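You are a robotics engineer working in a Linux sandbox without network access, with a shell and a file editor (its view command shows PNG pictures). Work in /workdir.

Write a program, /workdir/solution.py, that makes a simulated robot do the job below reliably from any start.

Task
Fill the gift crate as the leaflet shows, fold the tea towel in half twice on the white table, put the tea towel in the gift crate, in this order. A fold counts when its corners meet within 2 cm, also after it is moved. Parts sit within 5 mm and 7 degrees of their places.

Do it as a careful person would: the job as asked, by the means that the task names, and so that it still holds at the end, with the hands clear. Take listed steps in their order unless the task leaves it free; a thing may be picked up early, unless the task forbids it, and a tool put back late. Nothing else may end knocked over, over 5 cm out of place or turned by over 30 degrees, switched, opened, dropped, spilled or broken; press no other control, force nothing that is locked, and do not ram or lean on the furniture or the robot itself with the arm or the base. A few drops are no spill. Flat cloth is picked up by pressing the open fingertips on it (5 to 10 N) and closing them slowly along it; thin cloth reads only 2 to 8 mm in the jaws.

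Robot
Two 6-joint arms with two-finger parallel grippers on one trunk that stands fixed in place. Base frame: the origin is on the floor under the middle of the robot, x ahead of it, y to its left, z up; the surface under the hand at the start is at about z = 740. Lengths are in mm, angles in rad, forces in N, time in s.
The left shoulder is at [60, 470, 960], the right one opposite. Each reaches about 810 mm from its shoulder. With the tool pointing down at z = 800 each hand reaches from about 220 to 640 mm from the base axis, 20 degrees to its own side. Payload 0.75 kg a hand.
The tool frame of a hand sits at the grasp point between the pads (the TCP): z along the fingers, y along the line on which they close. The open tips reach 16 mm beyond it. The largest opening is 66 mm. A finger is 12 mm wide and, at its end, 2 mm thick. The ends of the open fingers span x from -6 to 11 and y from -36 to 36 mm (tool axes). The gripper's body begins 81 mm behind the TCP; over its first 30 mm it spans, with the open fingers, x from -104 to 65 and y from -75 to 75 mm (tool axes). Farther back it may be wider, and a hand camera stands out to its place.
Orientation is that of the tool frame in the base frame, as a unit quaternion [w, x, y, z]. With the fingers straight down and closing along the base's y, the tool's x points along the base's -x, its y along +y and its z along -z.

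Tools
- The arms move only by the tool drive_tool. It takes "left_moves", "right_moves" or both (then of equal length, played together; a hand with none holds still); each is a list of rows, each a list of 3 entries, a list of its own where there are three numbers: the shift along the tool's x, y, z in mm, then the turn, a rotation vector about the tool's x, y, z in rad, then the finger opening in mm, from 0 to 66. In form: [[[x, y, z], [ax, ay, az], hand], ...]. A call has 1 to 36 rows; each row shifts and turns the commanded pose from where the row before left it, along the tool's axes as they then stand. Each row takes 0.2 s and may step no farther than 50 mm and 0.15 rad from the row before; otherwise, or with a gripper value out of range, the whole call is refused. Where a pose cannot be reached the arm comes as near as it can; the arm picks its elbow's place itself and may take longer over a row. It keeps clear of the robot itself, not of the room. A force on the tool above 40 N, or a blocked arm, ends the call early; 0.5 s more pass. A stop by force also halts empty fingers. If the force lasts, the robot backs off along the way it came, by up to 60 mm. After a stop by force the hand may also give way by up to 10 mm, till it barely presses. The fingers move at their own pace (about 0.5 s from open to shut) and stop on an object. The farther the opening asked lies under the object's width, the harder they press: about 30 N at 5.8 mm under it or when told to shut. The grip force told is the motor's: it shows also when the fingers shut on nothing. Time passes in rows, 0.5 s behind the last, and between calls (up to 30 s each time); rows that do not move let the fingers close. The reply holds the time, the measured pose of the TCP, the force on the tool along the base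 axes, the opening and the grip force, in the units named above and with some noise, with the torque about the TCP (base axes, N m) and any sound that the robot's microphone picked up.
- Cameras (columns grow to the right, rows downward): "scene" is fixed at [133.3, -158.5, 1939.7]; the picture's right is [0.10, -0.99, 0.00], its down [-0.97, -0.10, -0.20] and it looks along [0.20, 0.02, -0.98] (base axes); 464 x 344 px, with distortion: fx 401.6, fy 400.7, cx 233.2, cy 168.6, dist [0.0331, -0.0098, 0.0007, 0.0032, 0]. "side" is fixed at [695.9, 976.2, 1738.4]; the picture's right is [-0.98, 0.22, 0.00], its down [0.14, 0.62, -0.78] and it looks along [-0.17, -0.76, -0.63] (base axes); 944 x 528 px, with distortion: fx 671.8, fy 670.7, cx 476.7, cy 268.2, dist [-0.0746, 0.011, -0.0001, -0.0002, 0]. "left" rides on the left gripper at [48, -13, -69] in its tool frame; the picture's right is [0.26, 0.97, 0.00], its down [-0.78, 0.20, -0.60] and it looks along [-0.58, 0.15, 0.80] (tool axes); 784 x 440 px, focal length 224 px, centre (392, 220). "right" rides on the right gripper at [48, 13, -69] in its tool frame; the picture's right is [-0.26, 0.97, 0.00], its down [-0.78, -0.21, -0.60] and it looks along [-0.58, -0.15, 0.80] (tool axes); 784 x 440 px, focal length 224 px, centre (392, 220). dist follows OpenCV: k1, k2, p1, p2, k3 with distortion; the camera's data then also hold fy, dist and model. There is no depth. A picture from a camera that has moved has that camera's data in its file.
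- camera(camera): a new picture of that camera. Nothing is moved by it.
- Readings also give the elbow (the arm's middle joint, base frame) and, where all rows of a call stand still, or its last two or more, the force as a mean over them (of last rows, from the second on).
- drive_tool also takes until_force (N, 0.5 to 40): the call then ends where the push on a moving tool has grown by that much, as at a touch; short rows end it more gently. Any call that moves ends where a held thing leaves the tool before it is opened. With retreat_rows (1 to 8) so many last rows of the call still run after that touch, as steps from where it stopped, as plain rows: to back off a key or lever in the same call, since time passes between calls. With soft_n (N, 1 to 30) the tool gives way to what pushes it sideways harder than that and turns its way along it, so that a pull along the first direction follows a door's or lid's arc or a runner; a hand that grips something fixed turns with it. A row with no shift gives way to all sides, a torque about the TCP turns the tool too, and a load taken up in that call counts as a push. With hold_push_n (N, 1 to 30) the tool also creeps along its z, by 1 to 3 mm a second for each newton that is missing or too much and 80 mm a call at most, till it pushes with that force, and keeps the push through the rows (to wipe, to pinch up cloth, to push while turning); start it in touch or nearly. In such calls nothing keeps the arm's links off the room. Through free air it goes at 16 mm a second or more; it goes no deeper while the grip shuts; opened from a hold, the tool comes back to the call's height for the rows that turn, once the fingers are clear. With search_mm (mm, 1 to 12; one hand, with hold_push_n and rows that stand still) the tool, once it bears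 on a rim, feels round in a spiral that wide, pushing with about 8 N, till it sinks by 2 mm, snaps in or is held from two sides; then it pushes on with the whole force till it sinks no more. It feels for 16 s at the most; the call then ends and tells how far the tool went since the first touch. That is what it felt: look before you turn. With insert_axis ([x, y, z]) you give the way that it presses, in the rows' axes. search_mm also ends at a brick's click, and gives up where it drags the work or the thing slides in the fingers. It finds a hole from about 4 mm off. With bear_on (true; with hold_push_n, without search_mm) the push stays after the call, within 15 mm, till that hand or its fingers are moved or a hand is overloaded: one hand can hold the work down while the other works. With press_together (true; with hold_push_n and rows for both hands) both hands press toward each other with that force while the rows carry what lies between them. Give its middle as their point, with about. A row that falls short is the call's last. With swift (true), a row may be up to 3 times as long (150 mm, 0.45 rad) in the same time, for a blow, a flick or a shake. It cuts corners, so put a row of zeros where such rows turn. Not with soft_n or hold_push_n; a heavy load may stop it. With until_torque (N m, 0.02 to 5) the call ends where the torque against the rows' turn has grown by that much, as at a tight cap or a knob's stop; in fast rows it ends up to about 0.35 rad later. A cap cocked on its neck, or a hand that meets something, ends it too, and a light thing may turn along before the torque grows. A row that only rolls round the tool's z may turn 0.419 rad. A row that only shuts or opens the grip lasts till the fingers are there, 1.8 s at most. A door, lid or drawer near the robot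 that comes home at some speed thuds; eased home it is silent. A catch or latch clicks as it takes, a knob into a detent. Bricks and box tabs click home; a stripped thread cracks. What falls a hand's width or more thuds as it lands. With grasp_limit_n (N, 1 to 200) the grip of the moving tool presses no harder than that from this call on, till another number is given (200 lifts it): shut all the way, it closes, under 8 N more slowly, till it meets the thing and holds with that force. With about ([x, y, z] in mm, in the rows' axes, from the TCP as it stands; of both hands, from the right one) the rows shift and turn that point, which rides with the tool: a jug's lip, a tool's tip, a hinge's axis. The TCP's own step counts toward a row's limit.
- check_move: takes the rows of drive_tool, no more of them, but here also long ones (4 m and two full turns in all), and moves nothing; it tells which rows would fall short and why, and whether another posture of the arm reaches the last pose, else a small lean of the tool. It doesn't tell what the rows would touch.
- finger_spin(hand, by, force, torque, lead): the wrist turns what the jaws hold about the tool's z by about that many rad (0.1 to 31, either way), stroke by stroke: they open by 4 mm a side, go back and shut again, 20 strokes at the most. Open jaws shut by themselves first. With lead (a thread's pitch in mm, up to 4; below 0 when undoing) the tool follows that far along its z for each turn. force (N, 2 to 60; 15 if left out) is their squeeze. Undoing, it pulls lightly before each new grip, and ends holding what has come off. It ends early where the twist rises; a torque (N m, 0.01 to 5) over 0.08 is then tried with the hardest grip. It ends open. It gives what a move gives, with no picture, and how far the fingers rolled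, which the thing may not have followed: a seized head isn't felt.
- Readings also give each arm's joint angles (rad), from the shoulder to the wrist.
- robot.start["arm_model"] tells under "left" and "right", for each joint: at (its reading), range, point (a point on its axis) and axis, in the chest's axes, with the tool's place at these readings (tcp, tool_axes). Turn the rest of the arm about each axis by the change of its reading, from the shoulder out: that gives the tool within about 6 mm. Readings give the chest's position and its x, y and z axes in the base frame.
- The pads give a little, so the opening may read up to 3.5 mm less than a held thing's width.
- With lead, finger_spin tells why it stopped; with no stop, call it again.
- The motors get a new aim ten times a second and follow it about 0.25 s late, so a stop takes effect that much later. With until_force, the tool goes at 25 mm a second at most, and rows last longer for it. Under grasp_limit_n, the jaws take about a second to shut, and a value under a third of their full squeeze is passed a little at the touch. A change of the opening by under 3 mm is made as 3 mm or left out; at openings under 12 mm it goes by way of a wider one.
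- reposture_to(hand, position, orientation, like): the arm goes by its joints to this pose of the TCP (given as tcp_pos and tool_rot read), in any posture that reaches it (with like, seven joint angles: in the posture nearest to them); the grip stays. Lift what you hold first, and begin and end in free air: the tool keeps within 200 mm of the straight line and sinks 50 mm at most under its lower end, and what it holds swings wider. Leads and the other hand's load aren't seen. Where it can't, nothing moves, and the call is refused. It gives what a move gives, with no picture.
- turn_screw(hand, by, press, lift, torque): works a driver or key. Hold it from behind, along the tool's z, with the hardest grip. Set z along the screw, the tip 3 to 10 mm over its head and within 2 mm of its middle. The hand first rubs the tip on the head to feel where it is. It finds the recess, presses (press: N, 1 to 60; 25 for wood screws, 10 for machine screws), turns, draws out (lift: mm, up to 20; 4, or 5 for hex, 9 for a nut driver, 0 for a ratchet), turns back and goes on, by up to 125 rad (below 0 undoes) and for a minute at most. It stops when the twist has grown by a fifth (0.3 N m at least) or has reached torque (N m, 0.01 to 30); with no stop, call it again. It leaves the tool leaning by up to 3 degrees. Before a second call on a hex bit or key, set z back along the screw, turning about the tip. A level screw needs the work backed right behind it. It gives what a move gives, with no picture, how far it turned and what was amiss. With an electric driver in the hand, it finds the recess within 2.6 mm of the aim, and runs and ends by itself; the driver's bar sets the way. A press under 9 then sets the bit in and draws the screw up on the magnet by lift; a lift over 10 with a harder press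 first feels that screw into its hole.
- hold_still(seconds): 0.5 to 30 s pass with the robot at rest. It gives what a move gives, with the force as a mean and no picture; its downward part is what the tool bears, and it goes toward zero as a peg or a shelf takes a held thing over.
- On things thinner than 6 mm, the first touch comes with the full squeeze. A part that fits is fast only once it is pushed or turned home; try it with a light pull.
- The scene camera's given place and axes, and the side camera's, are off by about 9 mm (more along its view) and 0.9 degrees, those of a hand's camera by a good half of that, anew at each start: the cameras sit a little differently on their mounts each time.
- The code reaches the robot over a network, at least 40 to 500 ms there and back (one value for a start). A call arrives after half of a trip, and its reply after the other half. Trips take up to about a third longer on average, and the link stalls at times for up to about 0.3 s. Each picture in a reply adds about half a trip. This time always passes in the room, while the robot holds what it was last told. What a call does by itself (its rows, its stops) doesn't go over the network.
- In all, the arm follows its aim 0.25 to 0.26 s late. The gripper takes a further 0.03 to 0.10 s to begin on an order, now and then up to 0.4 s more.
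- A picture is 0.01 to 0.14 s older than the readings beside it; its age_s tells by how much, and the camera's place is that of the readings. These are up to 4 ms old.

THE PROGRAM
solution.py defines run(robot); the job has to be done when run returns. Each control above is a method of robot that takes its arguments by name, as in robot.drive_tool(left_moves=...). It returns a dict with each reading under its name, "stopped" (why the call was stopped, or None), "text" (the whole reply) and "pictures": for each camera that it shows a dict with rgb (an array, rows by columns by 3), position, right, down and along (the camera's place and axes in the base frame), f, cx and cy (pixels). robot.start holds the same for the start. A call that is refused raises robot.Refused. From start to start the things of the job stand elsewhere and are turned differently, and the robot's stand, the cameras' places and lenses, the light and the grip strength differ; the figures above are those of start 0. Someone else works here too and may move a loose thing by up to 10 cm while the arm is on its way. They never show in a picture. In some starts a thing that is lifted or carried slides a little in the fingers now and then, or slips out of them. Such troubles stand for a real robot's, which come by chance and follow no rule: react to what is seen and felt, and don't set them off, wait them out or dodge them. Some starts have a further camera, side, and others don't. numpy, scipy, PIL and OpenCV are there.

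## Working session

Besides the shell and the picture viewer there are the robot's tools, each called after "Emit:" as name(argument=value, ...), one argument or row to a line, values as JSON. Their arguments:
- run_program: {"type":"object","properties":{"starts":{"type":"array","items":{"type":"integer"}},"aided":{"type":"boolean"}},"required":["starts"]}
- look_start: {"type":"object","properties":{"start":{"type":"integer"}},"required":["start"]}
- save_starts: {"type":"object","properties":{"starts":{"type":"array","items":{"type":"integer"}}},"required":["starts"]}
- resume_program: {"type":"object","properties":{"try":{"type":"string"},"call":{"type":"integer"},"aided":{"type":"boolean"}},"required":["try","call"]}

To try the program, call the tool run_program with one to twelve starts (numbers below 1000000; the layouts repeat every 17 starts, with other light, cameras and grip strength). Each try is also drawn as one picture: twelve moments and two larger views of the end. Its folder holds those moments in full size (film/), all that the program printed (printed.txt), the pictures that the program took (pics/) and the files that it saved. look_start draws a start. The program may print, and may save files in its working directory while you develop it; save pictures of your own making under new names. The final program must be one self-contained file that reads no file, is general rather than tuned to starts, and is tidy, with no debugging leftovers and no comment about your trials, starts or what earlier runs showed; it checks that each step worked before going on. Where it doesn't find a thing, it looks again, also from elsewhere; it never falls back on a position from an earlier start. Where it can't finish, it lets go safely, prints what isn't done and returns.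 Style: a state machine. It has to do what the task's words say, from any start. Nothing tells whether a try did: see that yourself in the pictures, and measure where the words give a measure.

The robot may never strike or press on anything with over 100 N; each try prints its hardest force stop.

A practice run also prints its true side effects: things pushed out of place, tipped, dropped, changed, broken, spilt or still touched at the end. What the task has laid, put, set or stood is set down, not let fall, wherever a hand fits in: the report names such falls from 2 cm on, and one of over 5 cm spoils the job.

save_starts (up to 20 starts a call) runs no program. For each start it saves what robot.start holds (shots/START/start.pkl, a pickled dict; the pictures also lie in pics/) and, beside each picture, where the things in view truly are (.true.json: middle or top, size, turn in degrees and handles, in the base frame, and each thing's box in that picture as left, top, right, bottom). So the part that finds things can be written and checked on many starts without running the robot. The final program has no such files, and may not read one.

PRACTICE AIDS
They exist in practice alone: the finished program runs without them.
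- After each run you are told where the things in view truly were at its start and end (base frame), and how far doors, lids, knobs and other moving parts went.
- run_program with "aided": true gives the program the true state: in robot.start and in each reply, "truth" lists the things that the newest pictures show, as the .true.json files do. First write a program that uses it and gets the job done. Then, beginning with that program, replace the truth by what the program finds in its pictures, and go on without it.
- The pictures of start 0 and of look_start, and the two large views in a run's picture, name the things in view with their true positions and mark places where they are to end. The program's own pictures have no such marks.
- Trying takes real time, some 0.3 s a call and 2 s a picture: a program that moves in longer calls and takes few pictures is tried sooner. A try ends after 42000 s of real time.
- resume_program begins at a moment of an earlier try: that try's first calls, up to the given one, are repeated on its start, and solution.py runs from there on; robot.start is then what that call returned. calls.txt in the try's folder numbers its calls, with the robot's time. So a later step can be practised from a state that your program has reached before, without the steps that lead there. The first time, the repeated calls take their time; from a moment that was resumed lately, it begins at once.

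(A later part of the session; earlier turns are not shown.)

```bash
cd /workdir; cat src/i_towel* | tail -n +521; cat exp/dev.py
```

```text
        self.pinch({arm: Pinch(at_height(middle, TABLE + Crate.FLOOR + 4), range(6), 44 + 6 * attempt)}, 6 + 2 * attempt)
        if self.yaws:
            self.draw([at_height(middle, TABLE + 340)], [vec(380, middle[1] + 70, TABLE + 520)], step=16)

    def take_diagonal(self):
        """Let the towel hang from one hand and take its lowest corner with the other, until they hold a diagonal."""
        bench = self.bench
        (holder,) = self.yaws
        taker, x, y = bench.other(holder), 360 - self.site[0], 50 - self.site[1]
        height, self.swaps = DIAGONAL + 80, self.swaps + 1
        for yaw in (1, 2.3, -0.3, 1.7, 0.4, 1) * (self.swaps < 5):
            self.yaws[holder] = -holder.outward * yaw
            self.draw([self.site + (x, y, height)], step=35, rest=3)
            lowest, sure = self.find_lowest(holder, taker)
            if sure and self.catch(taker, lowest):
                break
            dbg('  missed', lowest.round(), sure, *own())  # DEV
            height = np.clip(height + np.clip(TABLE + 170 - lowest[2], -130, 130), 330, DIAGONAL + 80)
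        else:
            raise Trouble("the fingers do not catch it")
        self.draw(self.abreast(x, y, 330, min(norm(tips(holder) - tips(taker)) - 25, DIAGONAL - 95)), step=35)
        self.span = self.stretch(DIAGONAL - 55) - 15
        if self.span > TOWEL_LENGTH - 30 and (taker is self.right or self.swaps > 1):
            return State.TAKE_EDGE
        return self.pass_to(taker, x, y, 280)

    def let_down(self, y, hanging):
        """Let the end of the towel down in front of the table."""
        gap_x = max(-110, 180 - self.site[0])
        for x, z, step, rest in ((0, 45, 32, 0), (gap_x, 40, 14, 4), (gap_x, -45, 20, 0)):
            left, right = self.abreast(x, y, hanging + z)
            left[0] = max(left[0], 180 + 90 * ramp(left[1], 300, 400))  # clear of its own shoulder
            self.draw([left, right], step=step, rest=rest)

    def lay(self, y, hanging):
        """Draw the towel over the table's edge, so that its end trails flat. Gives a view from above."""
        far = self.farthest(0.8 * hanging, y)
        height = hanging * (math.sqrt(0.02 + 1.35 * (1 - far / hanging)) - 0.14)
        self.let_down(y, hanging)
        self.draw(self.abreast(20, y, height), self.abreast(far, y, height), step=22)
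        for _ in range(3):
            view = self.bench.look()
            lack = self.site[0] - np.percentile(self.patch(view)[:, 0], 0.2)
            dbg('  laid', far, height, lack)  # DEV
            if lack < 20 or height > hanging - 70:
                break
            height += min(lack, 45)
            self.draw(self.abreast(far, y, height), step=15)
        return view

    def find_end(self, view):
        """Find the corners of the end that trails over the table. Tells whether they lie flat."""
        x = np.percentile(self.patch(view)[:, 0], 3)
        seen = [self.corner_in(view, corner) for corner in edge(vec(x, *self.site[1:]), TOWEL_WIDTH)]
        (left, left_clear), (right, right_clear) = seen
        if left_clear and not right_clear:
            right = Corner(left.tip + TOWEL_WIDTH * toward(heading(left.inward) - math.pi / 4), EX)
        elif right_clear and not left_clear:
            left = Corner(right.tip + TOWEL_WIDTH * toward(heading(right.inward) + math.pi / 4), EX)
        self.corners = squared(left, right)
        return lie_flat(self.corners)

    def take_edge(self):
        """Held along its diagonal, the towel trails its other two corners over the table. Pinch the right one."""
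        self.lay(self.span / 2 - 130, TOWEL_WIDTH * TOWEL_LENGTH / DIAGONAL)
        self.draw([vec(tips(self.left)[0], self.site[1] + 175, TABLE + 45), tips(self.right)])
        self.release(self.left)
        points, inward = self.patch(self.bench.peek(self.left, self.site + (50, 20, 0), 330, lean=0.2)), unit((1, 0.4, 0))
        points = points[np.linalg.norm((points - tips(self.right))[:, :2], axis=1) > 100]
        peak = Corner(points[(points @ inward).argmin()], inward)
        dbg('  peak', peak.tip.round(), *own())  # DEV
        for extra in (0, 6, 12):
            peak = self.find_corner(self.left, Corner(peak.tip, inward), 60)
            yaws = heading(peak.inward) + vec(-135, -45, 45, 135) * DEG
            self.pinch({self.left: Pinch(peak.tip + (33 + extra) * peak.inward, yaws, 34 + extra)})
            if self.left in self.yaws:
                break
        else:
            raise Trouble("the fingers do not catch it")
        self.yaws = {self.left: max(-1.6, self.yaws[self.left] - 0.8), self.right: 0.9}
        self.draw([at_height(tips(arm), TABLE + 200) for arm in self.bench.arms], self.abreast(100, 0, TOWEL_LENGTH - 10, 205))
        self.span = self.stretch(TOWEL_WIDTH - 30) - 10
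        return State.SPREAD if self.span > TOWEL_WIDTH - 85 else self.hang_again()

    def hang_again(self):
        """The towel is twisted or held by a long edge: let it hang from the left hand's corner alone."""
        self.hangs += 1
        if self.hangs > 3:
            raise Trouble("it does not lie flat")
        self.draw(self.abreast(80, 0, TOWEL_LENGTH - 20), step=35)
        self.swaps, self.flips, self.pinches = 0, 0, {}
        return self.pass_to(self.left, 80, 0, 330)

    def pass_to(self, keeper, x, y, height):
        """Raise the hand that keeps the towel, and let the other one go."""
        other, slope = self.bench.other(keeper), self.span / 2.2 * unit((0, 1, keeper.outward))
        self.draw([self.site + (x, y, height) + side * slope for side in (1, -1)], step=35)
        self.release(other)
        self.bench.withdraw(other, vec(0, 120 * other.outward, 40), 40)
        return State.TAKE_DIAGONAL

    def spread(self):
        """Lay the towel's lower end down. Unless all four corners are fit for the fold, take it by that end next."""
        if self.find_end(self.lay(0, TOWEL_LENGTH - 45)) and self.pinches:
            return State.FIRST_FOLD
        left, right = (corner.tip for corner in self.corners)
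        self.flips += 1
        if self.flips > 3 or abs(norm(left - right) - TOWEL_WIDTH + 30) > 70 or (left + right)[0] / 2 > self.site[0] + 120:
            return self.hang_again()
        far = self.farthest(240, 0)
        self.draw(self.abreast(far, 0, 70), self.abreast(far - 35, 0, 22))
        self.release(*self.bench.arms)
        return State.TAKE_END

    def take_corners(self, corners, pinches):
        """Pinch the two corners of an edge, with a wider bite where that fails, and note how they are held."""
        for extra in (0, 3, 6):
            todo = {}
            for arm, corner, pinch in zip(self.bench.arms, corners, pinches):
                if arm not in self.yaws:
                    self.pinches[arm] = widened(pinch, extra)
                    todo[arm] = at_corner(self.find_corner(arm, corner, 60) if extra else corner, self.pinches[arm])
            self.pinch(todo)
            for arm in todo.keys() & self.yaws.keys():
                self.pinches[arm] = self.pinches[arm]._replace(yaws=self.pinches[arm].yaws + (self.yaws[arm] - todo[arm].yaws))
            if len(self.yaws) == 2:
                self.span = norm(tips(self.left) - tips(self.right))
                return
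        raise Trouble("the fingers do not catch it")

    def meeting(self, corners, short=0.0):
        """The pinches that put the held corners on these, or `short` of them."""
        shift = short * unit(corners[0].inward + corners[1].inward)
        return {arm: at_corner(corner._replace(tip=corner.tip + shift), self.pinches[arm])
                for arm, corner in zip(self.bench.arms, corners)}

    def take_end(self):
        """Pinch the near corners, placed by their checks, and lift the towel by them."""
        views, corners = zip(*map(self.view_corner, self.bench.arms, self.corners))
        corners, options = squared(*corners), []
        for begins in itertools.product((6, 24), (12, 30)):
            doubts, found = zip(*(checked_corner(*each, 2, 7) for each in zip(views, corners, end_stripes(begins))))
            options.append((np.mean(doubts), vec(*begins), found, doubts))
        doubt, self.stripes, found, doubts = cheapest(options)
        dbg('  checks', self.stripes, vec(*doubts), sorted(round(o[0], 2) for o in options)[1], *[(a.tip - b.tip)[:2].round() for a, b in zip(found, corners)], 'true', *[(min(own(), key=lambda c: norm(c - f.tip)) - f.tip).round() for f in found])  # DEV
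        flat = lie_flat(corners) and max(doubts) < 0.3 + 0.1 * self.flips
        return self.lift_end(squared(*found) if flat else corners, flat)

    def lift_end(self, corners, flat):
        self.take_corners(corners, FLAT_PINCHES)
        if not flat:
            self.pinches = {}
        self.draw(self.abreast(90, 0, 250), self.abreast(80, 0, TOWEL_LENGTH), step=32)
        return State.SPREAD

    def follow_corners(self, patterns=(None, None)):
        """Look with both hands at the corners that lie under them. Gives how far the left one has moved."""
        before, found = self.corners, []
        for arm, corner, stripes in zip(self.bench.arms, before, patterns):
            view = self.bench.look(arm)
            close, clear = self.corner_in(view, corner, 22)
            doubt, checked = (1, None) if stripes is None else checked_corner(view, corner, stripes, 2, 16)
            if checked: dbg('  checks', arm.side, doubt, 'true', (min(own(), key=lambda c: norm(c - checked.tip)) - checked.tip).round())  # DEV
            found.append(checked if doubt < 0.3 else close if clear else corner)
        self.corners = squared(*found)
        return self.corners[0].tip - before[0].tip

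    def measure_fold(self, size):
        """See from above that the folded towel has its size, and where it lies."""
        self.bench.park()
        middle, sides, angle = cv2.minAreaRect(self.patch(self.bench.look())[:, :2].astype(np.float32))
        dbg('FOLDED', np.round(sorted(sides)), *own(), stack())  # DEV
        if abs(np.subtract(sorted(sides), size) - 5).max() > 28:
            raise Trouble("the fold is not even")
        yaw = heading(self.place[:3, 0])
        self.place = level((*middle, TABLE), yaw + wrap(angle * DEG - yaw, math.pi / 2))

    def over(self, short, height):
        """Where the hands are on their way to the corners that lie."""
        return [pinch.point + height * UP for pinch in self.meeting(self.corners, short).values()]

    def first_fold(self):
        behind = (tips(self.left) - self.over(0, 0)[0])[0]
        self.draw(self.over(min(behind, 165), 125), self.over(60, 55), step=18)
        self.hover(self.aim(self.meeting(self.corners, 18)), 32)
        self.follow_corners(end_stripes(self.stripes + (0, STRIPE)))
        # The cloth gathers between the hands, so they aim a little wide.
        across = unit(self.corners[0].tip - self.corners[1].tip)
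        pinches = self.meeting([corner._replace(tip=corner.tip + out * across) for corner, out in zip(self.corners, (7, -5))], 3)
        self.unpinch(pinches, dangling=True)
        dbg('F1 unpinched', stack())  # DEV
        self.pat({arm: [pinch.point + along * pinch.away for along in (5, 15, 25, 35)] for arm, pinch in pinches.items()})
        return State.CHECK_FIRST

    def check_first(self):
        """See that both corners lie flat on those below them. If not, lift them again."""
        bench, tops, even = self.bench, [], True
        for arm, corner, stripes in zip(bench.arms, self.corners, end_stripes(self.stripes)):
            bench.make_way(bench.other(arm), pose(corner.tip + 100 * UP), 450)
            view = self.look_down(arm, corner)
            doubt, top = checked_corner(view, corner, stripes, 6, 18)
            outline, _ = self.corner_in(view, corner, 40, 4)
            off = top.tip - corner.tip - 2 * arm.outward * EY
            dbg('CHECK1', arm.side, doubt, off[:2].round(), (outline.tip - corner.tip)[:2].round(), stack())  # DEV
            even &= max(doubt / 0.14, norm(off) / 10, norm(outline.tip - top.tip) / 9) < 1 + 0.1 * self.refolds
            tops.append(top if doubt < 0.27 else corner._replace(tip=corner.tip + 12 * corner.inward))
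        if even:
            self.place = self.placed(TOWEL_LENGTH / 2)
            self.measure_fold((TOWEL_LENGTH / 2, TOWEL_WIDTH))
            return State.TURN_TOWEL
        self.refolds, self.flips = self.refolds + 1, 0
        if self.refolds > 5:
            raise Trouble("the corners do not meet")
        return self.lift_end(squared(*tops), False)

    def placed(self, depth):
        """The pose of the towel's middle, with x pointing from its corners to the last fold."""
        left, right = self.corners
        ahead = unit(left.inward + right.inward)
        return level((left.tip + right.tip + depth * ahead) / 2, heading(ahead))

    def find_edge(self, middle, width, facing):
        return squared(*(self.find_corner(arm, corner, 70) for arm, corner in zip(self.bench.arms, edge(middle, width, facing))))

    def turn_towel(self):
        """Give the folded towel a quarter turn on the table, so that its loose corners lie on the left."""
        pivot, middle = self.site + 130 * EX, vec(max(self.site[0] - 5, 278) + TOWEL_WIDTH / 2, self.site[1] - 40, TABLE)
        places = [self.place, level(pivot, -0.4), level(pivot, -1.1)]
        for _ in range(3):
            self.shove([*places, level(middle, -1.63)], [vec(-70, 90, 4), vec(70, -90, 4)])
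            self.corners = self.find_edge(middle - TOWEL_WIDTH / 2 * EX, TOWEL_LENGTH / 2, 1)
            places = [self.placed(TOWEL_WIDTH) @ level((0, 0, 0), -math.pi / 2)]
            if min(corner.tip[0] for corner in self.corners) > 255 and abs(heading(places[0][:3, 1])) < 0.25:
                break
        self.peels = 0
        return State.PEEL_CORNERS

    def corner_frame(self, facing):
        """A level frame at the left corner, with x pointing along the towel and away from the robot."""
        left, right = self.corners
        return level(left.tip, heading(facing * (left.inward + right.inward)))

    def peel_corners(self):
        """Lift both layers of the near edge, bring the left hand before the gap, and see that the table is bare there."""
        bench, left, right, frame = self.bench, self.left, self.right, self.corner_frame(1)
        ahead, out = frame[:3, 0], frame[:3, 1]
        if self.peels > 3:
            raise Trouble("the fingers do not catch both layers")
        pinch = at_corner(self.corners[0], widened(PEEL_PINCH, 2 * self.peels))
        self.peels += 1
        bench.move(bench.aside(left))
        note(self, frame, 'FLAT', cams=[None])  # DEV
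        self.pinch({right: pinch}, lift=15 * ahead + 30 * UP)
        if self.yaws:
            self.play(Path(right).line(tips_at(pinch.point + 30 * ahead + 55 * UP, downward(self.yaws[right], 0.5)), 12))
            beside = self.wedged(frame, (44, 20, 6), OPEN, -0.5)
            bench.go(left, shifted(beside, 30 * UP + 40 * out), OPEN)
< truncated lines 258-387 >
...      bench.go(arm, shifted(T, 55 * UP), 30)
        self.play(*(path.wait(1).by(50 * UP, 12) for path in self.pressing({arm: [(T, 30)] * 2}, 4.0)))
        dbg('IRON', *layers(frame), stack())  # DEV
        return State.CHECK_SECOND

    def check_stack(self, arm, height):
        """Whether the top one of the folded towel's four corners lies flat and leaves little of the others to be seen."""
        corner = Corner(apply(self.place, (-TOWEL_WIDTH / 4, -TOWEL_LENGTH / 4, 0)), self.place[:3, :3] @ unit((1, 1, 0)))
        view = self.look_down(arm, corner)
        outline = self.corner_in(view, corner, 45, height - 4)[0]._replace(inward=corner.inward)
        doubt, top = checked_corner(view, outline._replace(tip=outline.tip + 10 * corner.inward), self.stripes + STRIPE, height, 18)
        frame = level(top.tip, heading(top.inward) - math.pi / 4)
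        points = apply(inv(frame), self.bench.towel_points(view, near(frame, 90), 1.0, TABLE + height - 4))
        beyond = max(-np.percentile(points[abs(points[:, i] - 38) < 22, 1 - i], 0.5) for i in (0, 1))
        dbg('CHECK2', doubt, round(norm(top.tip - outline.tip)), round(beyond, 1), round(outline.blunt), 'true', *layers(frame), stack())  # DEV
        fault = max(doubt / 0.18, norm(top.tip - outline.tip) / 14, beyond / 7.5)
        return self.demand(fault < 1 + 0.08 * self.restarts, "the corners do not meet")

    def check_second(self):
        self.measure_fold((TOWEL_WIDTH / 2, TOWEL_LENGTH / 2))
        self.check_stack(self.left, 12)
        return State.TAKE_FOLDED

    def entry(self):
        """The way into the crate, and the towel's length along it if it is to fit."""
        crate = self.bench.crate
        turn = max(QUARTERS, key=lambda turn: -(crate @ turn)[1, 0])
        return (crate @ turn)[:3, 0], (TOWEL_LENGTH if abs(turn[0, 0]) > 0.5 else TOWEL_WIDTH) / 2

    def take_folded(self):
        """Take all four layers at the middle of the folded edge that is to go first."""
        bench, arm = self.bench, self.right
        bench.follow_crate()
        place, (way, length) = self.place, self.entry()
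        self.leading, skew = (place[:3, 1], 0.3) if length > TOWEL_WIDTH / 2 else (place[:3, 0], 0)
        turn = wrap(heading(way) - heading(self.leading))
        if abs(turn) > 0.5:  # towed round such a bend, the layers would shift
            self.place = level(place[:3, 3], heading(place[:3, 0]) + turn)
            self.shove([place, self.place], [vec(-42, -72, 8), vec(42, 72, 8)])
            return State.CHECK_SECOND
        brink = place[:3, 3] + length / 2 * self.leading
        points = bench.towel_points(bench.peek(arm, brink, 200, lean=0.2), near(pose(brink), 60), 1.0, TABLE + 5) - brink
        beyond = points[abs(points @ np.cross(UP, self.leading)) < 25] @ self.leading
        if len(beyond) < 300 or beyond.max() > 45:
            raise Trouble("it is not where it was")
        brink += np.percentile(beyond, 99) * self.leading
        dbg('  brink', brink.round(), np.percentile(beyond, 99))  # DEV
        away = rot(skew * UP) @ self.leading
        self.pinch({arm: Pinch(brink - FOURFOLD_BITE * self.leading, [heading(away) + math.pi / 2], 64, away, 3.0)})
        if not self.yaws:
            raise Trouble("the fingers do not catch it")
        return State.STOW

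    def stow(self):
        """Tow the towel over the table and the crate's rim, so that its layers stay on each other."""
        bench, arm = self.bench, self.right
        way, length = self.entry()
        over_jars = way @ bench.crate[:3, 1] < -0.5
        middle = apply(bench.crate, COMPARTMENT + 14 * over_jars * EX)
        height, bar = (Crate.RIM + 23 * over_jars + length / 6) * UP, 0.65 * (length - FOURFOLD_BITE)
        skew, lean = self.yaws[arm] - heading(self.leading), math.acos(-arm.goal[2, 2])

        # The towel follows the hand like a trailer, whose axle is to come in line before the crate.
        ends = [at_height(tips(arm), TABLE) - bar * self.leading, middle - 180 * way]
        axle = CubicHermiteSpline([0, 1], ends, norm(ends[1] - ends[0]) * np.array([self.leading, way]))
        for share in (0.15, 0.4, 0.7, 1):
            ahead = unit(axle(share, 1))
            self.yaws[arm] = heading(ahead) + skew
            self.draw([axle(share) + bar * ahead + min(1, 0.6 + share) * height], step=14, steady=lean)
            bench.look(arm); dbg('TOW', stack())  # DEV
        # Past the rim the hand dives, because layers that slide off the rim from a height fan out.
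        end, low = middle + (length / 2 - FOURFOLD_BITE + 6) * way, (Crate.FLOOR + 26) * UP
        self.draw([end - 0.65 * length * way + height], [end - 0.32 * length * way + low], [end - 10 * way + low], step=12, steady=lean)
        bench.look(arm); dbg('IN', *apply(inv(bench.crate), own()).round(), stack())  # DEV
        self.unpinch({arm: Pinch(end + (Crate.FLOOR + 4) * UP, [self.yaws[arm]], 40, way)})
        dbg('STOWED', *apply(inv(bench.crate), own()).round(), stack())  # DEV
        self.place = level(middle, heading(self.place[:3, 0]) + heading(way) - heading(self.leading))
        return State.CHECK_STOWED

    def check_stowed(self):
        """See that the towel lies in its compartment, with its corners still together."""
        bench = self.bench
        bench.park()
        points = apply(inv(bench.crate), bench.towel_points(bench.look(), z=TABLE + 20))
        dbg('stowed', len(points), np.percentile(points, (1, 99), axis=0)[:, :2].round().tolist())  # DEV
        if len(points) < 300 or np.mean(abs(points[:, :2]).max(1) > Crate.INNER + 10) > 0.03:
            raise Trouble("it does not lie within the crate")
        self.uneven = not self.check_stack(self.right, 18)
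        self.stowed = True
        return State.NEXT_PART

    def rescue_towel(self):
        """Put down what the hands still hold, and begin anew."""
        if tips(self.left)[2] < TABLE + 130 and self.left.goal[2, 2] > -0.8:
            self.withdraw_left()
        self.yaws = {arm: yaw for arm, yaw in self.yaws.items() if arm.width > CLOTH}
        for arm in self.bench.arms:
            if arm not in self.yaws:
                self.release(arm)
                self.bench.move(self.bench.aside(arm))
        if self.yaws:
            apart = 140 if len(self.yaws) > 1 else 1
            self.draw(*(self.abreast(x, -30, z, apart)[:len(self.yaws)] for x, z in ((170, 400), (150, 250), (40, 45))))
            self.release(*self.yaws)
        return State.LIFT_TOWEL

NAMES = {'red jar': 'rhubarb sauce jar', 'purple jar': 'chia jam jar', 'yellow jar': 'maple syrup jar', 'green jar': 'chutney jar', 'divider': 'crate divider', 'spoon': 'jam spoon', 'dipper': 'syrup dipper'}
def g6(g): return np.r_[g[:3], g[3:] / DEG].round(1)
def gs(g): return '%s/%d/w%d' % (apply(g.tool, TIP).round(), round(math.acos(-g.tool[2, 2]) / DEG), g.width)
def err(part, T):
    t = LOG.truth.get(NAMES.get(part.name))
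    if not t: return '--'
    return np.r_[apply(T, part.model.high * UP / 2) - t['centre'], wrap(heading(T[:3, 0]) / DEG - t['yaw'], 180) * (part.turns is TWOFOLD), math.acos(min(1, T[2, 2])) / DEG, t['tilt']].round(1)
def seat_err(part):
    t, c = LOG.truth.get(NAMES.get(part.name)), LOG.truth.get('gift crate')
    if not t: return '--'
    C = level(at_height(c['centre'], 740), c['yaw'] * DEG)
    return np.r_[apply(inv(C @ part.home), t['centre']) - part.model.high * UP / 2, wrap(t['yaw'] - c['yaw'], 180), t['tilt']].round(1)
def rel_err(b, part, T):
    t, c = LOG.truth.get(NAMES.get(part.name)), LOG.truth.get('gift crate')
    if not t: return '--'
    return (apply(inv(b.crate) @ T, part.model.high * UP / 2) - apply(inv(level(at_height(c['centre'], 740), c['yaw'] * DEG)), t['centre'])).round(1)
def own(): return np.array(LOG.truth['tea towel']['own_corners'])
def gaps(): C = own(); return [int(norm(C[i] - C[j])) for i, j in ((0, 3), (1, 2), (0, 1), (2, 3), (0, 2), (1, 3))]
def checkpoint(job):
    "save what is needed to resume"
    b = job.bench
    dbg('==', job.state.name)
    d = dict(state=job.state.name, err=[o.error for o in (b.scene, b.left, b.right)], seat=[a.seat for a in b.arms],
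             arm=[(a.command, a.opening, a.aim, a.trim, a.play) for a in b.arms], crate=b.crate if CRATE in b.marks else None,
             fix=[b.fixtures[m] for m in (HOLDER, LEAFLET, BLOCK) if m in b.fixtures], heap=b.heap[0][0].parts[0] if b.heap else None, edges=b.edges,
             parts=[dict(p.__dict__, model=None, grips=None, turns=None, arm=p.arm and p.arm.side, grip=p.grip and p.grips.index(p.grip)) for p in b.parts],
             part=job.packer.part and job.packer.part.name,
             folder={k: [tuple(c) for c in v] if k == 'corners' and v else v for k, v in job.folder.__dict__.items() if k not in ('bench', 'left', 'right', 'yaws', 'pinches') and not callable(v)}, pinches={a.side: tuple(y) for a, y in job.folder.pinches.items()}, yaws={a.side: y for a, y in job.folder.yaws.items()})
    with contextlib.suppress(Exception): _pk.dumps(d); _cps[LOG.n] = d; _pk.dump(_cps, open('cp.pkl', 'wb'))
_cps = {}
def restore(robot, run, n):
    d = _pk.load(open('/workdir/runs/%s/cp.pkl' % run, 'rb'))[n]
    now = robot.start
    first = _pk.load(open('/workdir/shots/0/start.pkl', 'rb'))
    robot.start = first; job = Job(robot); b = job.bench; robot.start = dict(now, pictures=now.get('pictures') or {})
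    b.survey = Survey()
    for o, e, s in zip((b.scene, b.left, b.right), d['err'], (SCENE_SPREAD, ARM_SPREAD, ARM_SPREAD)):
        o.error = e; b.survey.register(o, s); b.survey.add([o], lambda x, e=e, s=s: (x - e) / s * 30)
    for a, s, c in zip(b.arms, d['seat'], d['arm']):
        a.read(now if 'left_tcp_pos' in now else robot.hold_still(seconds=0.5)); a.seat = s; a.command, a.opening, a.aim, a.trim, a.play = c
    b.marks[CRATE] = m = b.survey.landmark(d['crate']); b.survey.add([m], lambda e: e / vec(.5, .5, .003))
    b.fixtures = dict(zip((HOLDER, LEAFLET, BLOCK), d["fix"])); b.heap = [] if d["heap"] is None else [(Solid(d["heap"]), pose())]; b.edges = d['edges']
    for p, q in zip(b.parts, d['parts']):
        p.__dict__.update({k: v for k, v in q.items() if k in ('pose', 'last', 'in_hand', 'packed', 'home', 'checked')})
        p.arm = q['arm'] and getattr(b, q['arm']); p.grip = None if q['grip'] is None else p.grips[min(q['grip'], len(p.grips) - 1)]
        if p.name == d['part']: job.packer.part = p
    job.folder.__dict__.update(d['folder']); job.folder.yaws = {getattr(b, k): v for k, v in d['yaws'].items()}
    job.folder.corners = [Corner(*c) for c in d['folder'].get('corners') or []]
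    job.folder.pinches = {getattr(b, k): Pinch(*v) for k, v in d.get('pinches', {}).items()}
    for (k, (T, w)), p in zip(sorted(d.get('grips', {}).items()), FLAT_PINCHES):
        job.folder.pinches[getattr(b, k)] = p._replace(point=vec(1, 1, 0) * (6 + w / 2) - p.away * w / 2, opening=w)
    job.state = State[d['state']]
    return job
def guarded(f):
    try: f()
    except Exception as e:
        import traceback; dbg(traceback.format_exc()); print(repr(e)[:200])
def auto_restore(robot):
    import glob
    now = robot.start
    for fn in sorted(glob.glob('/workdir/runs/0[2-9]*/cp.pkl')):
        try: cps = _pk.load(open(fn, 'rb'))
        except Exception: continue
        f = open(fn.replace('cp.pkl', 'log.pkl'), 'rb'); last = hit = None
        while True:
            try: n, name, kw, r, t = _pk.load(f)
            except Exception: break
            last = r if 'left_tcp_pos' in r else last
            if n in cps and abs(last['time_s'] - now.get('time_s', last['time_s'])) < 4:
                if 'left_tcp_pos' not in now: now = robot.start = robot.hold_still(seconds=0.5)
                if all(norm(np.subtract(last[k], now[k])) < 1.2 for k in ('left_tcp_pos', 'right_tcp_pos')):
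                    hit = n
        if hit is not None: dbg('restored', fn, hit); job = restore(robot, fn.split('/')[-2], hit); job.bench.look(); return job
FILM = 0
def film(f, paths):
    "play a pinch in pieces, with pictures"
    if FILM and len(paths[0].rows) > 9:
        for k in (-5, -2):
            heads = []
            for p in paths: h = copy.copy(p); h.rows, p.rows = p.rows[:k], p.rows[k:]; heads.append(h)
            f.play(*heads); [f.bench.look(p.arm) for p in paths]; dbg('   film', *[(p.arm.width, tips(p.arm).round(1), round(p.arm.force[2])) for p in paths], *own())
def side_view():
    with contextlib.suppress(Exception): LOG.camera(camera='side')
def more(*a): pass
CYCLES = [0, 3]
def late():
    import time
    return time.time() - getattr(LOG, 't0', 0) > 78 * 60
_check_stowed = Folder.check_stowed
def check_stowed(self):
    state = _check_stowed(self)
    dbg('ACCEPTED', stack(), [seat_err(p) for p in self.bench.parts])
    if late(): return state
    self.stowed, self.restarts = False, 0
    raise Trouble('again')
Folder.check_stowed = check_stowed
def layers(T):
    C = own()
    if len(C) < 4 or not ORDER[0]: return []
    return [tuple(int(x) for x in c.round()) for c in apply(inv(T), C[list(ORDER[0])] + (3, -2, 0))]
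def troubled(job, trouble, fallback):
    import traceback
    dbg('TROUBLE', job.state.name, trouble if isinstance(trouble, Trouble) else traceback.format_exc(), [(x.name, x.lineno) for x in traceback.extract_tb(trouble.__traceback__)][1:4])
    [job.bench.look(a) for a in (*job.bench.arms, None)]
    if str(trouble) == 'again': job.mishaps.clear()
    if fallback is State.RESCUE_TOWEL and late(): job.mishaps[fallback, job.packer.part] += 99
_lift_towel = Folder.lift_towel
UNSTOWED = [False]
def lift_towel(self):
    if not UNSTOWED[0]: CYCLES[0] += 1; dbg('CYCLE', CYCLES[0]); ORDER[0] = None
    state = None
    try: state = _lift_towel(self); return state
    finally: UNSTOWED[0] = state is State.RESCUE_TOWEL
Folder.lift_towel = lift_towel
ORDER = [None]
def stack():
    "F1: top minus bottom corner at (left, right); later: L2, L3, L4 minus L1, and the largest gap"
    C = own()
    if len(C) < 4: return ''
    D = np.linalg.norm(C[:, None] - C[None], axis=-1)
    if ORDER[0] is None: return gaps()
    l1, l2, l3, l4 = ORDER[0]; r = lambda v: tuple(int(round(x)) for x in v)
    if D[l1, l4] > 100: return 'left %s right %s' % (r(C[l2] - C[l1]), r(C[l3] - C[l4]))
    return 'L2 %s L3 %s L4 %s max %d' % (r(C[l2] - C[l1]), r(C[l3] - C[l1]), r(C[l4] - C[l1]), D.max())
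def note(self, frame, *words, cams=None):
    b = self.bench
    [b.look(a) for a in cams or b.arms]
    C = apply(inv(frame), own() + (3, -2, 0))
    dbg(*words, [a.width for a in b.arms], *[tuple(int(x) for x in c.round()) for c in (C[list(ORDER[0])] if ORDER[0] and len(C) == 4 else C)], stack())
_first_fold = Folder.first_fold
def first_fold(self):
    C = own()
    if len(C) == 4:
        o = np.argsort(C[:, 2]); low, high = sorted(o[:2], key=lambda i: -C[i, 1]), sorted(o[2:], key=lambda i: -C[i, 1])
        ORDER[0] = low[0], high[0], high[1], low[1]; dbg('F1 order', *ORDER[0])
    return _first_fold(self)
Folder.first_fold = first_fold
```

```bash
cd /workdir; sed -n 286,298p src/i_towel.py; echo ......; sed -n 776,910p src/i_towel.py; cat src/j_job.py
```

```text
        away = {arm: unit(UP - 2 * arm.goal[:3, 2]) for arm in arms}
        self.play(*(Path(arm).open(AJAR).wait(1).by(24 * away[arm], 8).by(45 * away[arm], 25) for arm in arms))

    def pat(self, walks):
        """Chase the slack out of the cloth: each hand presses its shut fingertips on some points in turn."""
        paths = []
        for arm, points in walks.items():
            axis = np.cross(unit(at_height(points[0] - arm.shoulder, 0)), UP)
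            R = min((rot(lean * axis) @ arm.goal[:3, :3] for lean in np.arange(0, 0.7, 0.1)),
                    key=lambda R: sum(arm.strain(tips_at(point + z * UP, R)) == math.inf for point in points for z in (0, 60)))
            poses = [tips_at(point + 4 * UP, R) for point in points]
            paths.append(Path(arm).open(0).wait(2).line(pose(at_height(poses[0][:3, 3], arm.goal[2, 3]), R), 25))
            paths[-1].line(shifted(poses[0], 10 * UP), rows=4)
......
            beside = self.wedged(frame, (44, 20, 6), OPEN, -0.5)
            bench.go(left, shifted(beside, 30 * UP + 40 * out), OPEN)
            self.play(Path(left).line(shifted(beside, 4 * UP), 16).by(-10 * out, 5))
            bench.settle(left, tries=1)
            covered = bench.on_towel(bench.look(left), apply(frame, floor_plan((4, -30), (22, -10), 2.0, 2))).mean()
            note(self, frame, 'LIFTED', covered, cams=[None])  # DEV
            if covered < 0.4:
                return State.CLAMP_CORNERS
            self.drop_edge(frame)
        return self.peel_again()

    def drop_edge(self, frame):
        """Let the right hand lay the edge that it has peeled up back in its place."""
        arm, ahead = self.right, frame[:3, 0]
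        low = shifted(arm.goal, -25 * ahead + (TABLE + 31 - apply(arm.goal, NIP)[2]) * UP)
        self.play(Path(arm).line(shifted(low, 5 * ahead + 16 * UP), 8).line(low, 8))
        self.yaws = {}
        path = Path(arm).open(18).wait(2).by(-20 * low[:3, 2] - 6 * frame[:3, 1], 7)
        self.play(path.open(44).by(-13 * ahead).wait(2).by(-70 * low[:3, 2], 25))  # the cloth may stay wedged in a narrow gap

    def withdraw_left(self):
        """Draw the left hand's fingers out sideways, from between the layers or from under them. The upper one opens."""
        arm = self.left
        out, opening = -unit(at_height(arm.goal[:3, 2], 0)), max(arm.opening, 14)
        self.yaws.pop(arm, None)
        path = Path(arm).open(opening).line(shifted(arm.goal, max(opening - arm.width, 4) / 2 * UP), rows=2)
        path.line(reachable(arm, path.end, 38 * out), 6)
        self.play(path.line(reachable(arm, path.end, 40 * out + 50 * UP), 20))

    def peel_again(self):
        if tips(self.left)[2] < TABLE + 80:
            self.withdraw_left()
            self.bench.move(self.bench.aside(self.left))
        self.corners = squared(*(self.find_corner(self.right, corner, 70) for corner in self.corners))
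        return State.PEEL_CORNERS

    def measure_clamp(self, frame):
        """How far the right hand's camera shows the corners to stick out of the left hand's fingers, or None."""
        view, grid = self.bench.peek(self.right, frame[:3, 3] + 20 * UP, 200, lean=0.5), floor_plan((-70, 0), (10, 70), 1.0, 0)
        jaws = self.left.pose @ pose(TIP, SIDEWAYS.T)
        points = grid[self.bench.on_towel(view, apply(jaws, grid))]
        if len(points) > 9: dbg('  clamp', len(points), -np.percentile(points[:, 0], 1), -np.percentile(points[:, 1], 99), 'true', *[tuple((-c).round()) for c in apply(inv(jaws), own() + (3, -2, 0)) if norm(c) < 100])  # DEV
        if len(points) < 60:
            return None
        x, y = np.clip(np.percentile(abs(points[:, :2]), 99, axis=0), (18, 21), (42, 40))
        return vec(30 + 0.8 * (x - 28), -28 - 1.3 * (y - 26), 0)

    def clamp_corners(self):
        """Take the two loose corners by their faces, so that they cannot shift, and then pinch the fold."""
        left, right, frame = self.left, self.right, self.corner_frame(1)
        self.play(Path(left).line(self.wedged(frame, (44, CLAMP[1], 8), OPEN, -0.7), 10).by(4 * UP))
        self.drop_edge(frame)
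        note(self, frame, 'DROPPED', cams=[left])  # DEV
        # The upper finger comes down from behind, so that it lays an edge that still stands up forward.
        path = Path(left)
        for roll in (0, 0.6):
            path.line(self.wedged(frame, (44, CLAMP[1], 12), OPEN, roll), 14)
        for opening, x, roll in ((52, 44, 0.6), (40, 44, 0.6), (30, 42, 0.6), (22, 38, 0.48), (17, 34, 0.36), (14, 30, 0.24),
                                 (14, 27, 0.12), (14, CLAMP[0], 0), (0, CLAMP[0], 0)):
            path.open(opening).add(self.wedged(frame, (x, CLAMP[1], 12), opening, roll))
        self.play(path.wait(1))
        note(self, frame, 'CLAMPED', cams=[left])  # DEV
        if left.width > CLOTH:
            self.demand(TWO_LAYERS[0] < left.width < TWO_LAYERS[1], "the fingers do not hold two flat layers")
        self.clamped = self.measure_clamp(frame) if left.width > CLOTH else None
        if self.clamped is None:
            return self.peel_again()
        self.yaws[left] = 0.0
        self.take_corners([None, self.find_corner(right, self.corners[1], 60)], [None, SPINE_PINCH])
        self.span = (tips(left) - tips(right)) @ frame[:3, 1]
        note(self, frame, 'SPINE', self.span, cams=[None])  # DEV
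        return State.SECOND_FOLD

    def far_corners(self):
        view = self.bench.look()
        middle = vec(np.percentile(self.patch(view)[:, 0], 99), (tips(self.left) + tips(self.right))[1] / 2, TABLE)
        return squared(*(self.corner_in(view, corner, 50)[0] for corner in edge(middle, TOWEL_LENGTH / 2, -1)))

    def turn_over(self, facing, bite, *stops, step=12.0):
        """Carry the held edge through stops: how far short of the corners, how high, and how far the left hand has rolled."""
        left, right, frame = self.left, self.right, self.corner_frame(facing)
        paths, y = [Path(left), Path(right)], self.clamped[1] - (facing < 0) * 2
        for short, height, roll in stops:
            T = self.wedged(frame, ((self.clamped[0] + short) * facing, y, height), 0, roll)
            point = apply(frame, ((bite + short) * facing, y - self.span, height))
            offers = {left: [(left.strain(T), T)], right: self.hold_poses(right, point, self.yaws[right], paths[1].end, 0.3)}
            glide(paths, self.choose(offers, [path.end for path in paths], 4), step)
        self.play(*paths)
        return frame

    def set_edge(self, bite):
        frame = self.turn_over(-1, bite, (0, 17, math.pi), step=7)
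        self.bench.settle(*self.bench.arms, tries=1)
        note(self, frame, 'set', cams=[None])  # DEV
        return frame

    def second_fold(self):
        """Draw the towel nearer, which shows how much of it the right hand has taken in, and fold it away from the robot."""
        bench, right = self.bench, self.right
        frame = self.turn_over(1, SPINE_PINCH.point[0], (-15, 45, 0.25), (max(-42, 248 - self.corners[0].tip[0]), 112, 0.9))
        note(self, frame, 'RAISED', cams=[self.left])  # DEV
        self.corners = self.far_corners()
        dbg('F2 dist', [round(norm((c.tip - tips(a))[:2])) for a, c in zip(self.bench.arms, self.corners)])  # DEV
        bite = np.clip(252 - norm((self.corners[1].tip - tips(right))[:2]), 22, 55)
        frame = self.turn_over(-1, bite, (115, 108, 1.7), (52, 62, 2.5), (16, 28, 3.0))
        self.follow_corners()
        note(self, frame, 'HOVER', cams=[None])  # DEV
        frame = self.set_edge(bite)
        if norm(self.follow_corners()) > 4:  # the lower half may slide ahead as the upper one comes down
            with contextlib.suppress(Trouble):
                frame = self.set_edge(bite)
                self.follow_corners()
        note(self, frame, 'SET', self.corners[0].tip - frame[:3, 3], cams=[None])  # DEV
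        # The right hand pushes the roll in its fingers over, and pats it flat while the left one still holds the corners.
        ahead, (loose, spine) = frame[:3, 0], self.corners
        self.yaws.pop(right)
        self.play(Path(right).by(-4 * UP).open(30).by(10 * ahead, 7).by(18 * ahead + 14 * UP, 9).by(55 * UP, 20))
        self.pat({right: [spine.tip + along * ahead + 25 * spine.inward for along in range(-60, -10, 12)]})
        self.withdraw_left()
        note(self, frame, 'LEFT OFF', cams=[self.left])  # DEV
        self.place = self.placed(TOWEL_WIDTH / 2)
        return State.SMOOTH_CORNERS

    def smooth_corners(self):
        """Press down the ridge that the left hand's fingers have left in the layers."""
        bench, arm, frame = self.bench, self.left, self.corner_frame(-1)
        spots = apply(frame, [(x, -38, 3) for x in (-30, -18, -8)])
        bench.move(bench.aside(self.right))
        bench.go(arm, shifted(self.aim({arm: Pinch(spots[1], range(6), 0)})[arm], 55 * UP), 0)
        self.pat({arm: spots})
        T = self.aim({arm: Pinch(apply(frame, (-23, -38, 4)), heading(frame[:3, 1]) + vec(0, math.pi), 30)})[arm]
        bench.go(arm, shifted(T, 55 * UP), 30)
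        self.play(*(path.wait(1).by(50 * UP, 12) for path in self.pressing({arm: [(T, 30)] * 2}, 4.0)))
        dbg('IRON', *layers(frame), stack())  # DEV
        return State.CHECK_SECOND


# --------------------------------------------------------------------------
# The state machine
# --------------------------------------------------------------------------

class Job:
    def __init__(self, robot):
        self.bench = Bench(robot)
        self.packer, self.folder = Packer(self.bench), Folder(self.bench)
        self.state = State.SURVEY
        self.mishaps = collections.Counter()
        self.failures = (Trouble, robot.Refused, ValueError, IndexError)  # the last two where a picture shows too little

    def steps(self):
        """For each state, its step and the state that follows a mishap in it."""
        packer, folder = self.packer, self.folder
        return {
            State.SURVEY: (packer.survey, State.SURVEY),
            State.NEXT_PART: (self.next_part, State.RESCUE_PART),
            State.FIND_PART: (packer.find_part, State.RESCUE_PART),
            State.PICK: (packer.pick, State.RESCUE_PART),
            State.CARRY: (packer.carry, State.RESCUE_PART),
            State.HAND_OVER: (packer.hand_over, State.RESCUE_PART),
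            State.SET_ASIDE: (packer.set_aside, State.RESCUE_PART),
            State.PLACE: (packer.place, State.RESCUE_PART),
            State.CHECK_PART: (packer.check_part, State.RESCUE_PART),
            State.INSPECT_PART: (packer.inspect_part, State.RESCUE_PART),
            State.RESCUE_PART: (packer.rescue_part, State.RESCUE_PART),
            State.MAKE_ROOM: (self.make_room, State.MAKE_ROOM),
            State.LIFT_TOWEL: (folder.lift_towel, State.RESCUE_TOWEL),
            State.TAKE_DIAGONAL: (folder.take_diagonal, State.RESCUE_TOWEL),
            State.TAKE_EDGE: (folder.take_edge, State.RESCUE_TOWEL),
            State.SPREAD: (folder.spread, State.RESCUE_TOWEL),
            State.TAKE_END: (folder.take_end, State.RESCUE_TOWEL),
            State.FIRST_FOLD: (folder.first_fold, State.RESCUE_TOWEL),
            State.CHECK_FIRST: (folder.check_first, State.RESCUE_TOWEL),
            State.TURN_TOWEL: (folder.turn_towel, State.RESCUE_TOWEL),
            State.PEEL_CORNERS: (folder.peel_corners, State.RESCUE_TOWEL),
            State.CLAMP_CORNERS: (folder.clamp_corners, State.RESCUE_TOWEL),
            State.SECOND_FOLD: (folder.second_fold, State.RESCUE_TOWEL),
            State.SMOOTH_CORNERS: (folder.smooth_corners, State.RESCUE_TOWEL),
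            State.CHECK_SECOND: (folder.check_second, State.RESCUE_TOWEL),
            State.TAKE_FOLDED: (folder.take_folded, State.RESCUE_TOWEL),
            State.STOW: (folder.stow, State.RESCUE_TOWEL),
            State.CHECK_STOWED: (folder.check_stowed, State.RESCUE_TOWEL),
            State.RESCUE_TOWEL: (folder.rescue_towel, State.RESCUE_TOWEL),
        }

    def next_part(self):
        """Go on with the first part that has not been seen in its place, and after the last one with the towel."""
        bench = self.bench
        part = self.packer.part = next((part for part in bench.parts if not part.checked), None)
        if part is None and self.folder.stowed:
            bench.park()
            dbg('END', [seat_err(p) for p in self.bench.parts], stack())  # DEV
            return State.DONE
        if part is None:
            return State.MAKE_ROOM
        if part.packed:
            return State.INSPECT_PART
        shift = self.folder.choose_site()
        if shift and part.model is not DIVIDER and not self.folder.stowed and self.packer.can_slide(-shift * EY):
            return State.MAKE_ROOM  # the emptier it is, the less can wander in it
        return State.FIND_PART if part.pose is None else State.PICK

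    def make_room(self):
        """Slide the crate aside if the towel needs its place."""
        bench = self.bench
        bench.follow_crate()
        shift = self.folder.choose_site()
        if shift:
            self.packer.slide_crate(bench.crate[:3, 3] - shift * EY)
        return State.LIFT_TOWEL if all(part.checked for part in bench.parts) else State.NEXT_PART

    def give_up(self, reason):
        """Set down what the hands hold, and tell what is left to do."""
        bench = self.bench
        remedies = [functools.partial(self.packer.put_away, part) for part in bench.parts if part.arm is not None]
        for remedy in remedies + [self.folder.rescue_towel] * bool(self.folder.yaws) + [bench.park]:
            with contextlib.suppress(*self.failures):
                remedy()
        undone = [f"the {part.name} is not in its place" for part in bench.parts if not part.packed]
        undone += ["the towel is not folded and in the crate"] * (not self.folder.stowed)
        print(f"Stopped, because {reason}. Not done: {'; '.join(undone) or 'the last check'}.")

    def run(self):
        while self.state is not State.DONE:
            step, fallback = self.steps()[self.state]
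            checkpoint(self)  # DEV
            try:
                self.state = step()
            except self.failures as trouble:
                troubled(self, trouble, fallback)  # DEV
                self.mishaps[fallback, self.packer.part] += 1
                if self.mishaps[fallback, self.packer.part] > 9:
                    self.give_up(f"in step {self.state.name} {trouble}")
                    return
                self.state = fallback
        print("The crate is filled, and the folded towel lies in it.")
        if self.folder.uneven:
            print("Not done: the towel's corners were not seen to meet.")


def run(robot):
    Job(robot).run()
```

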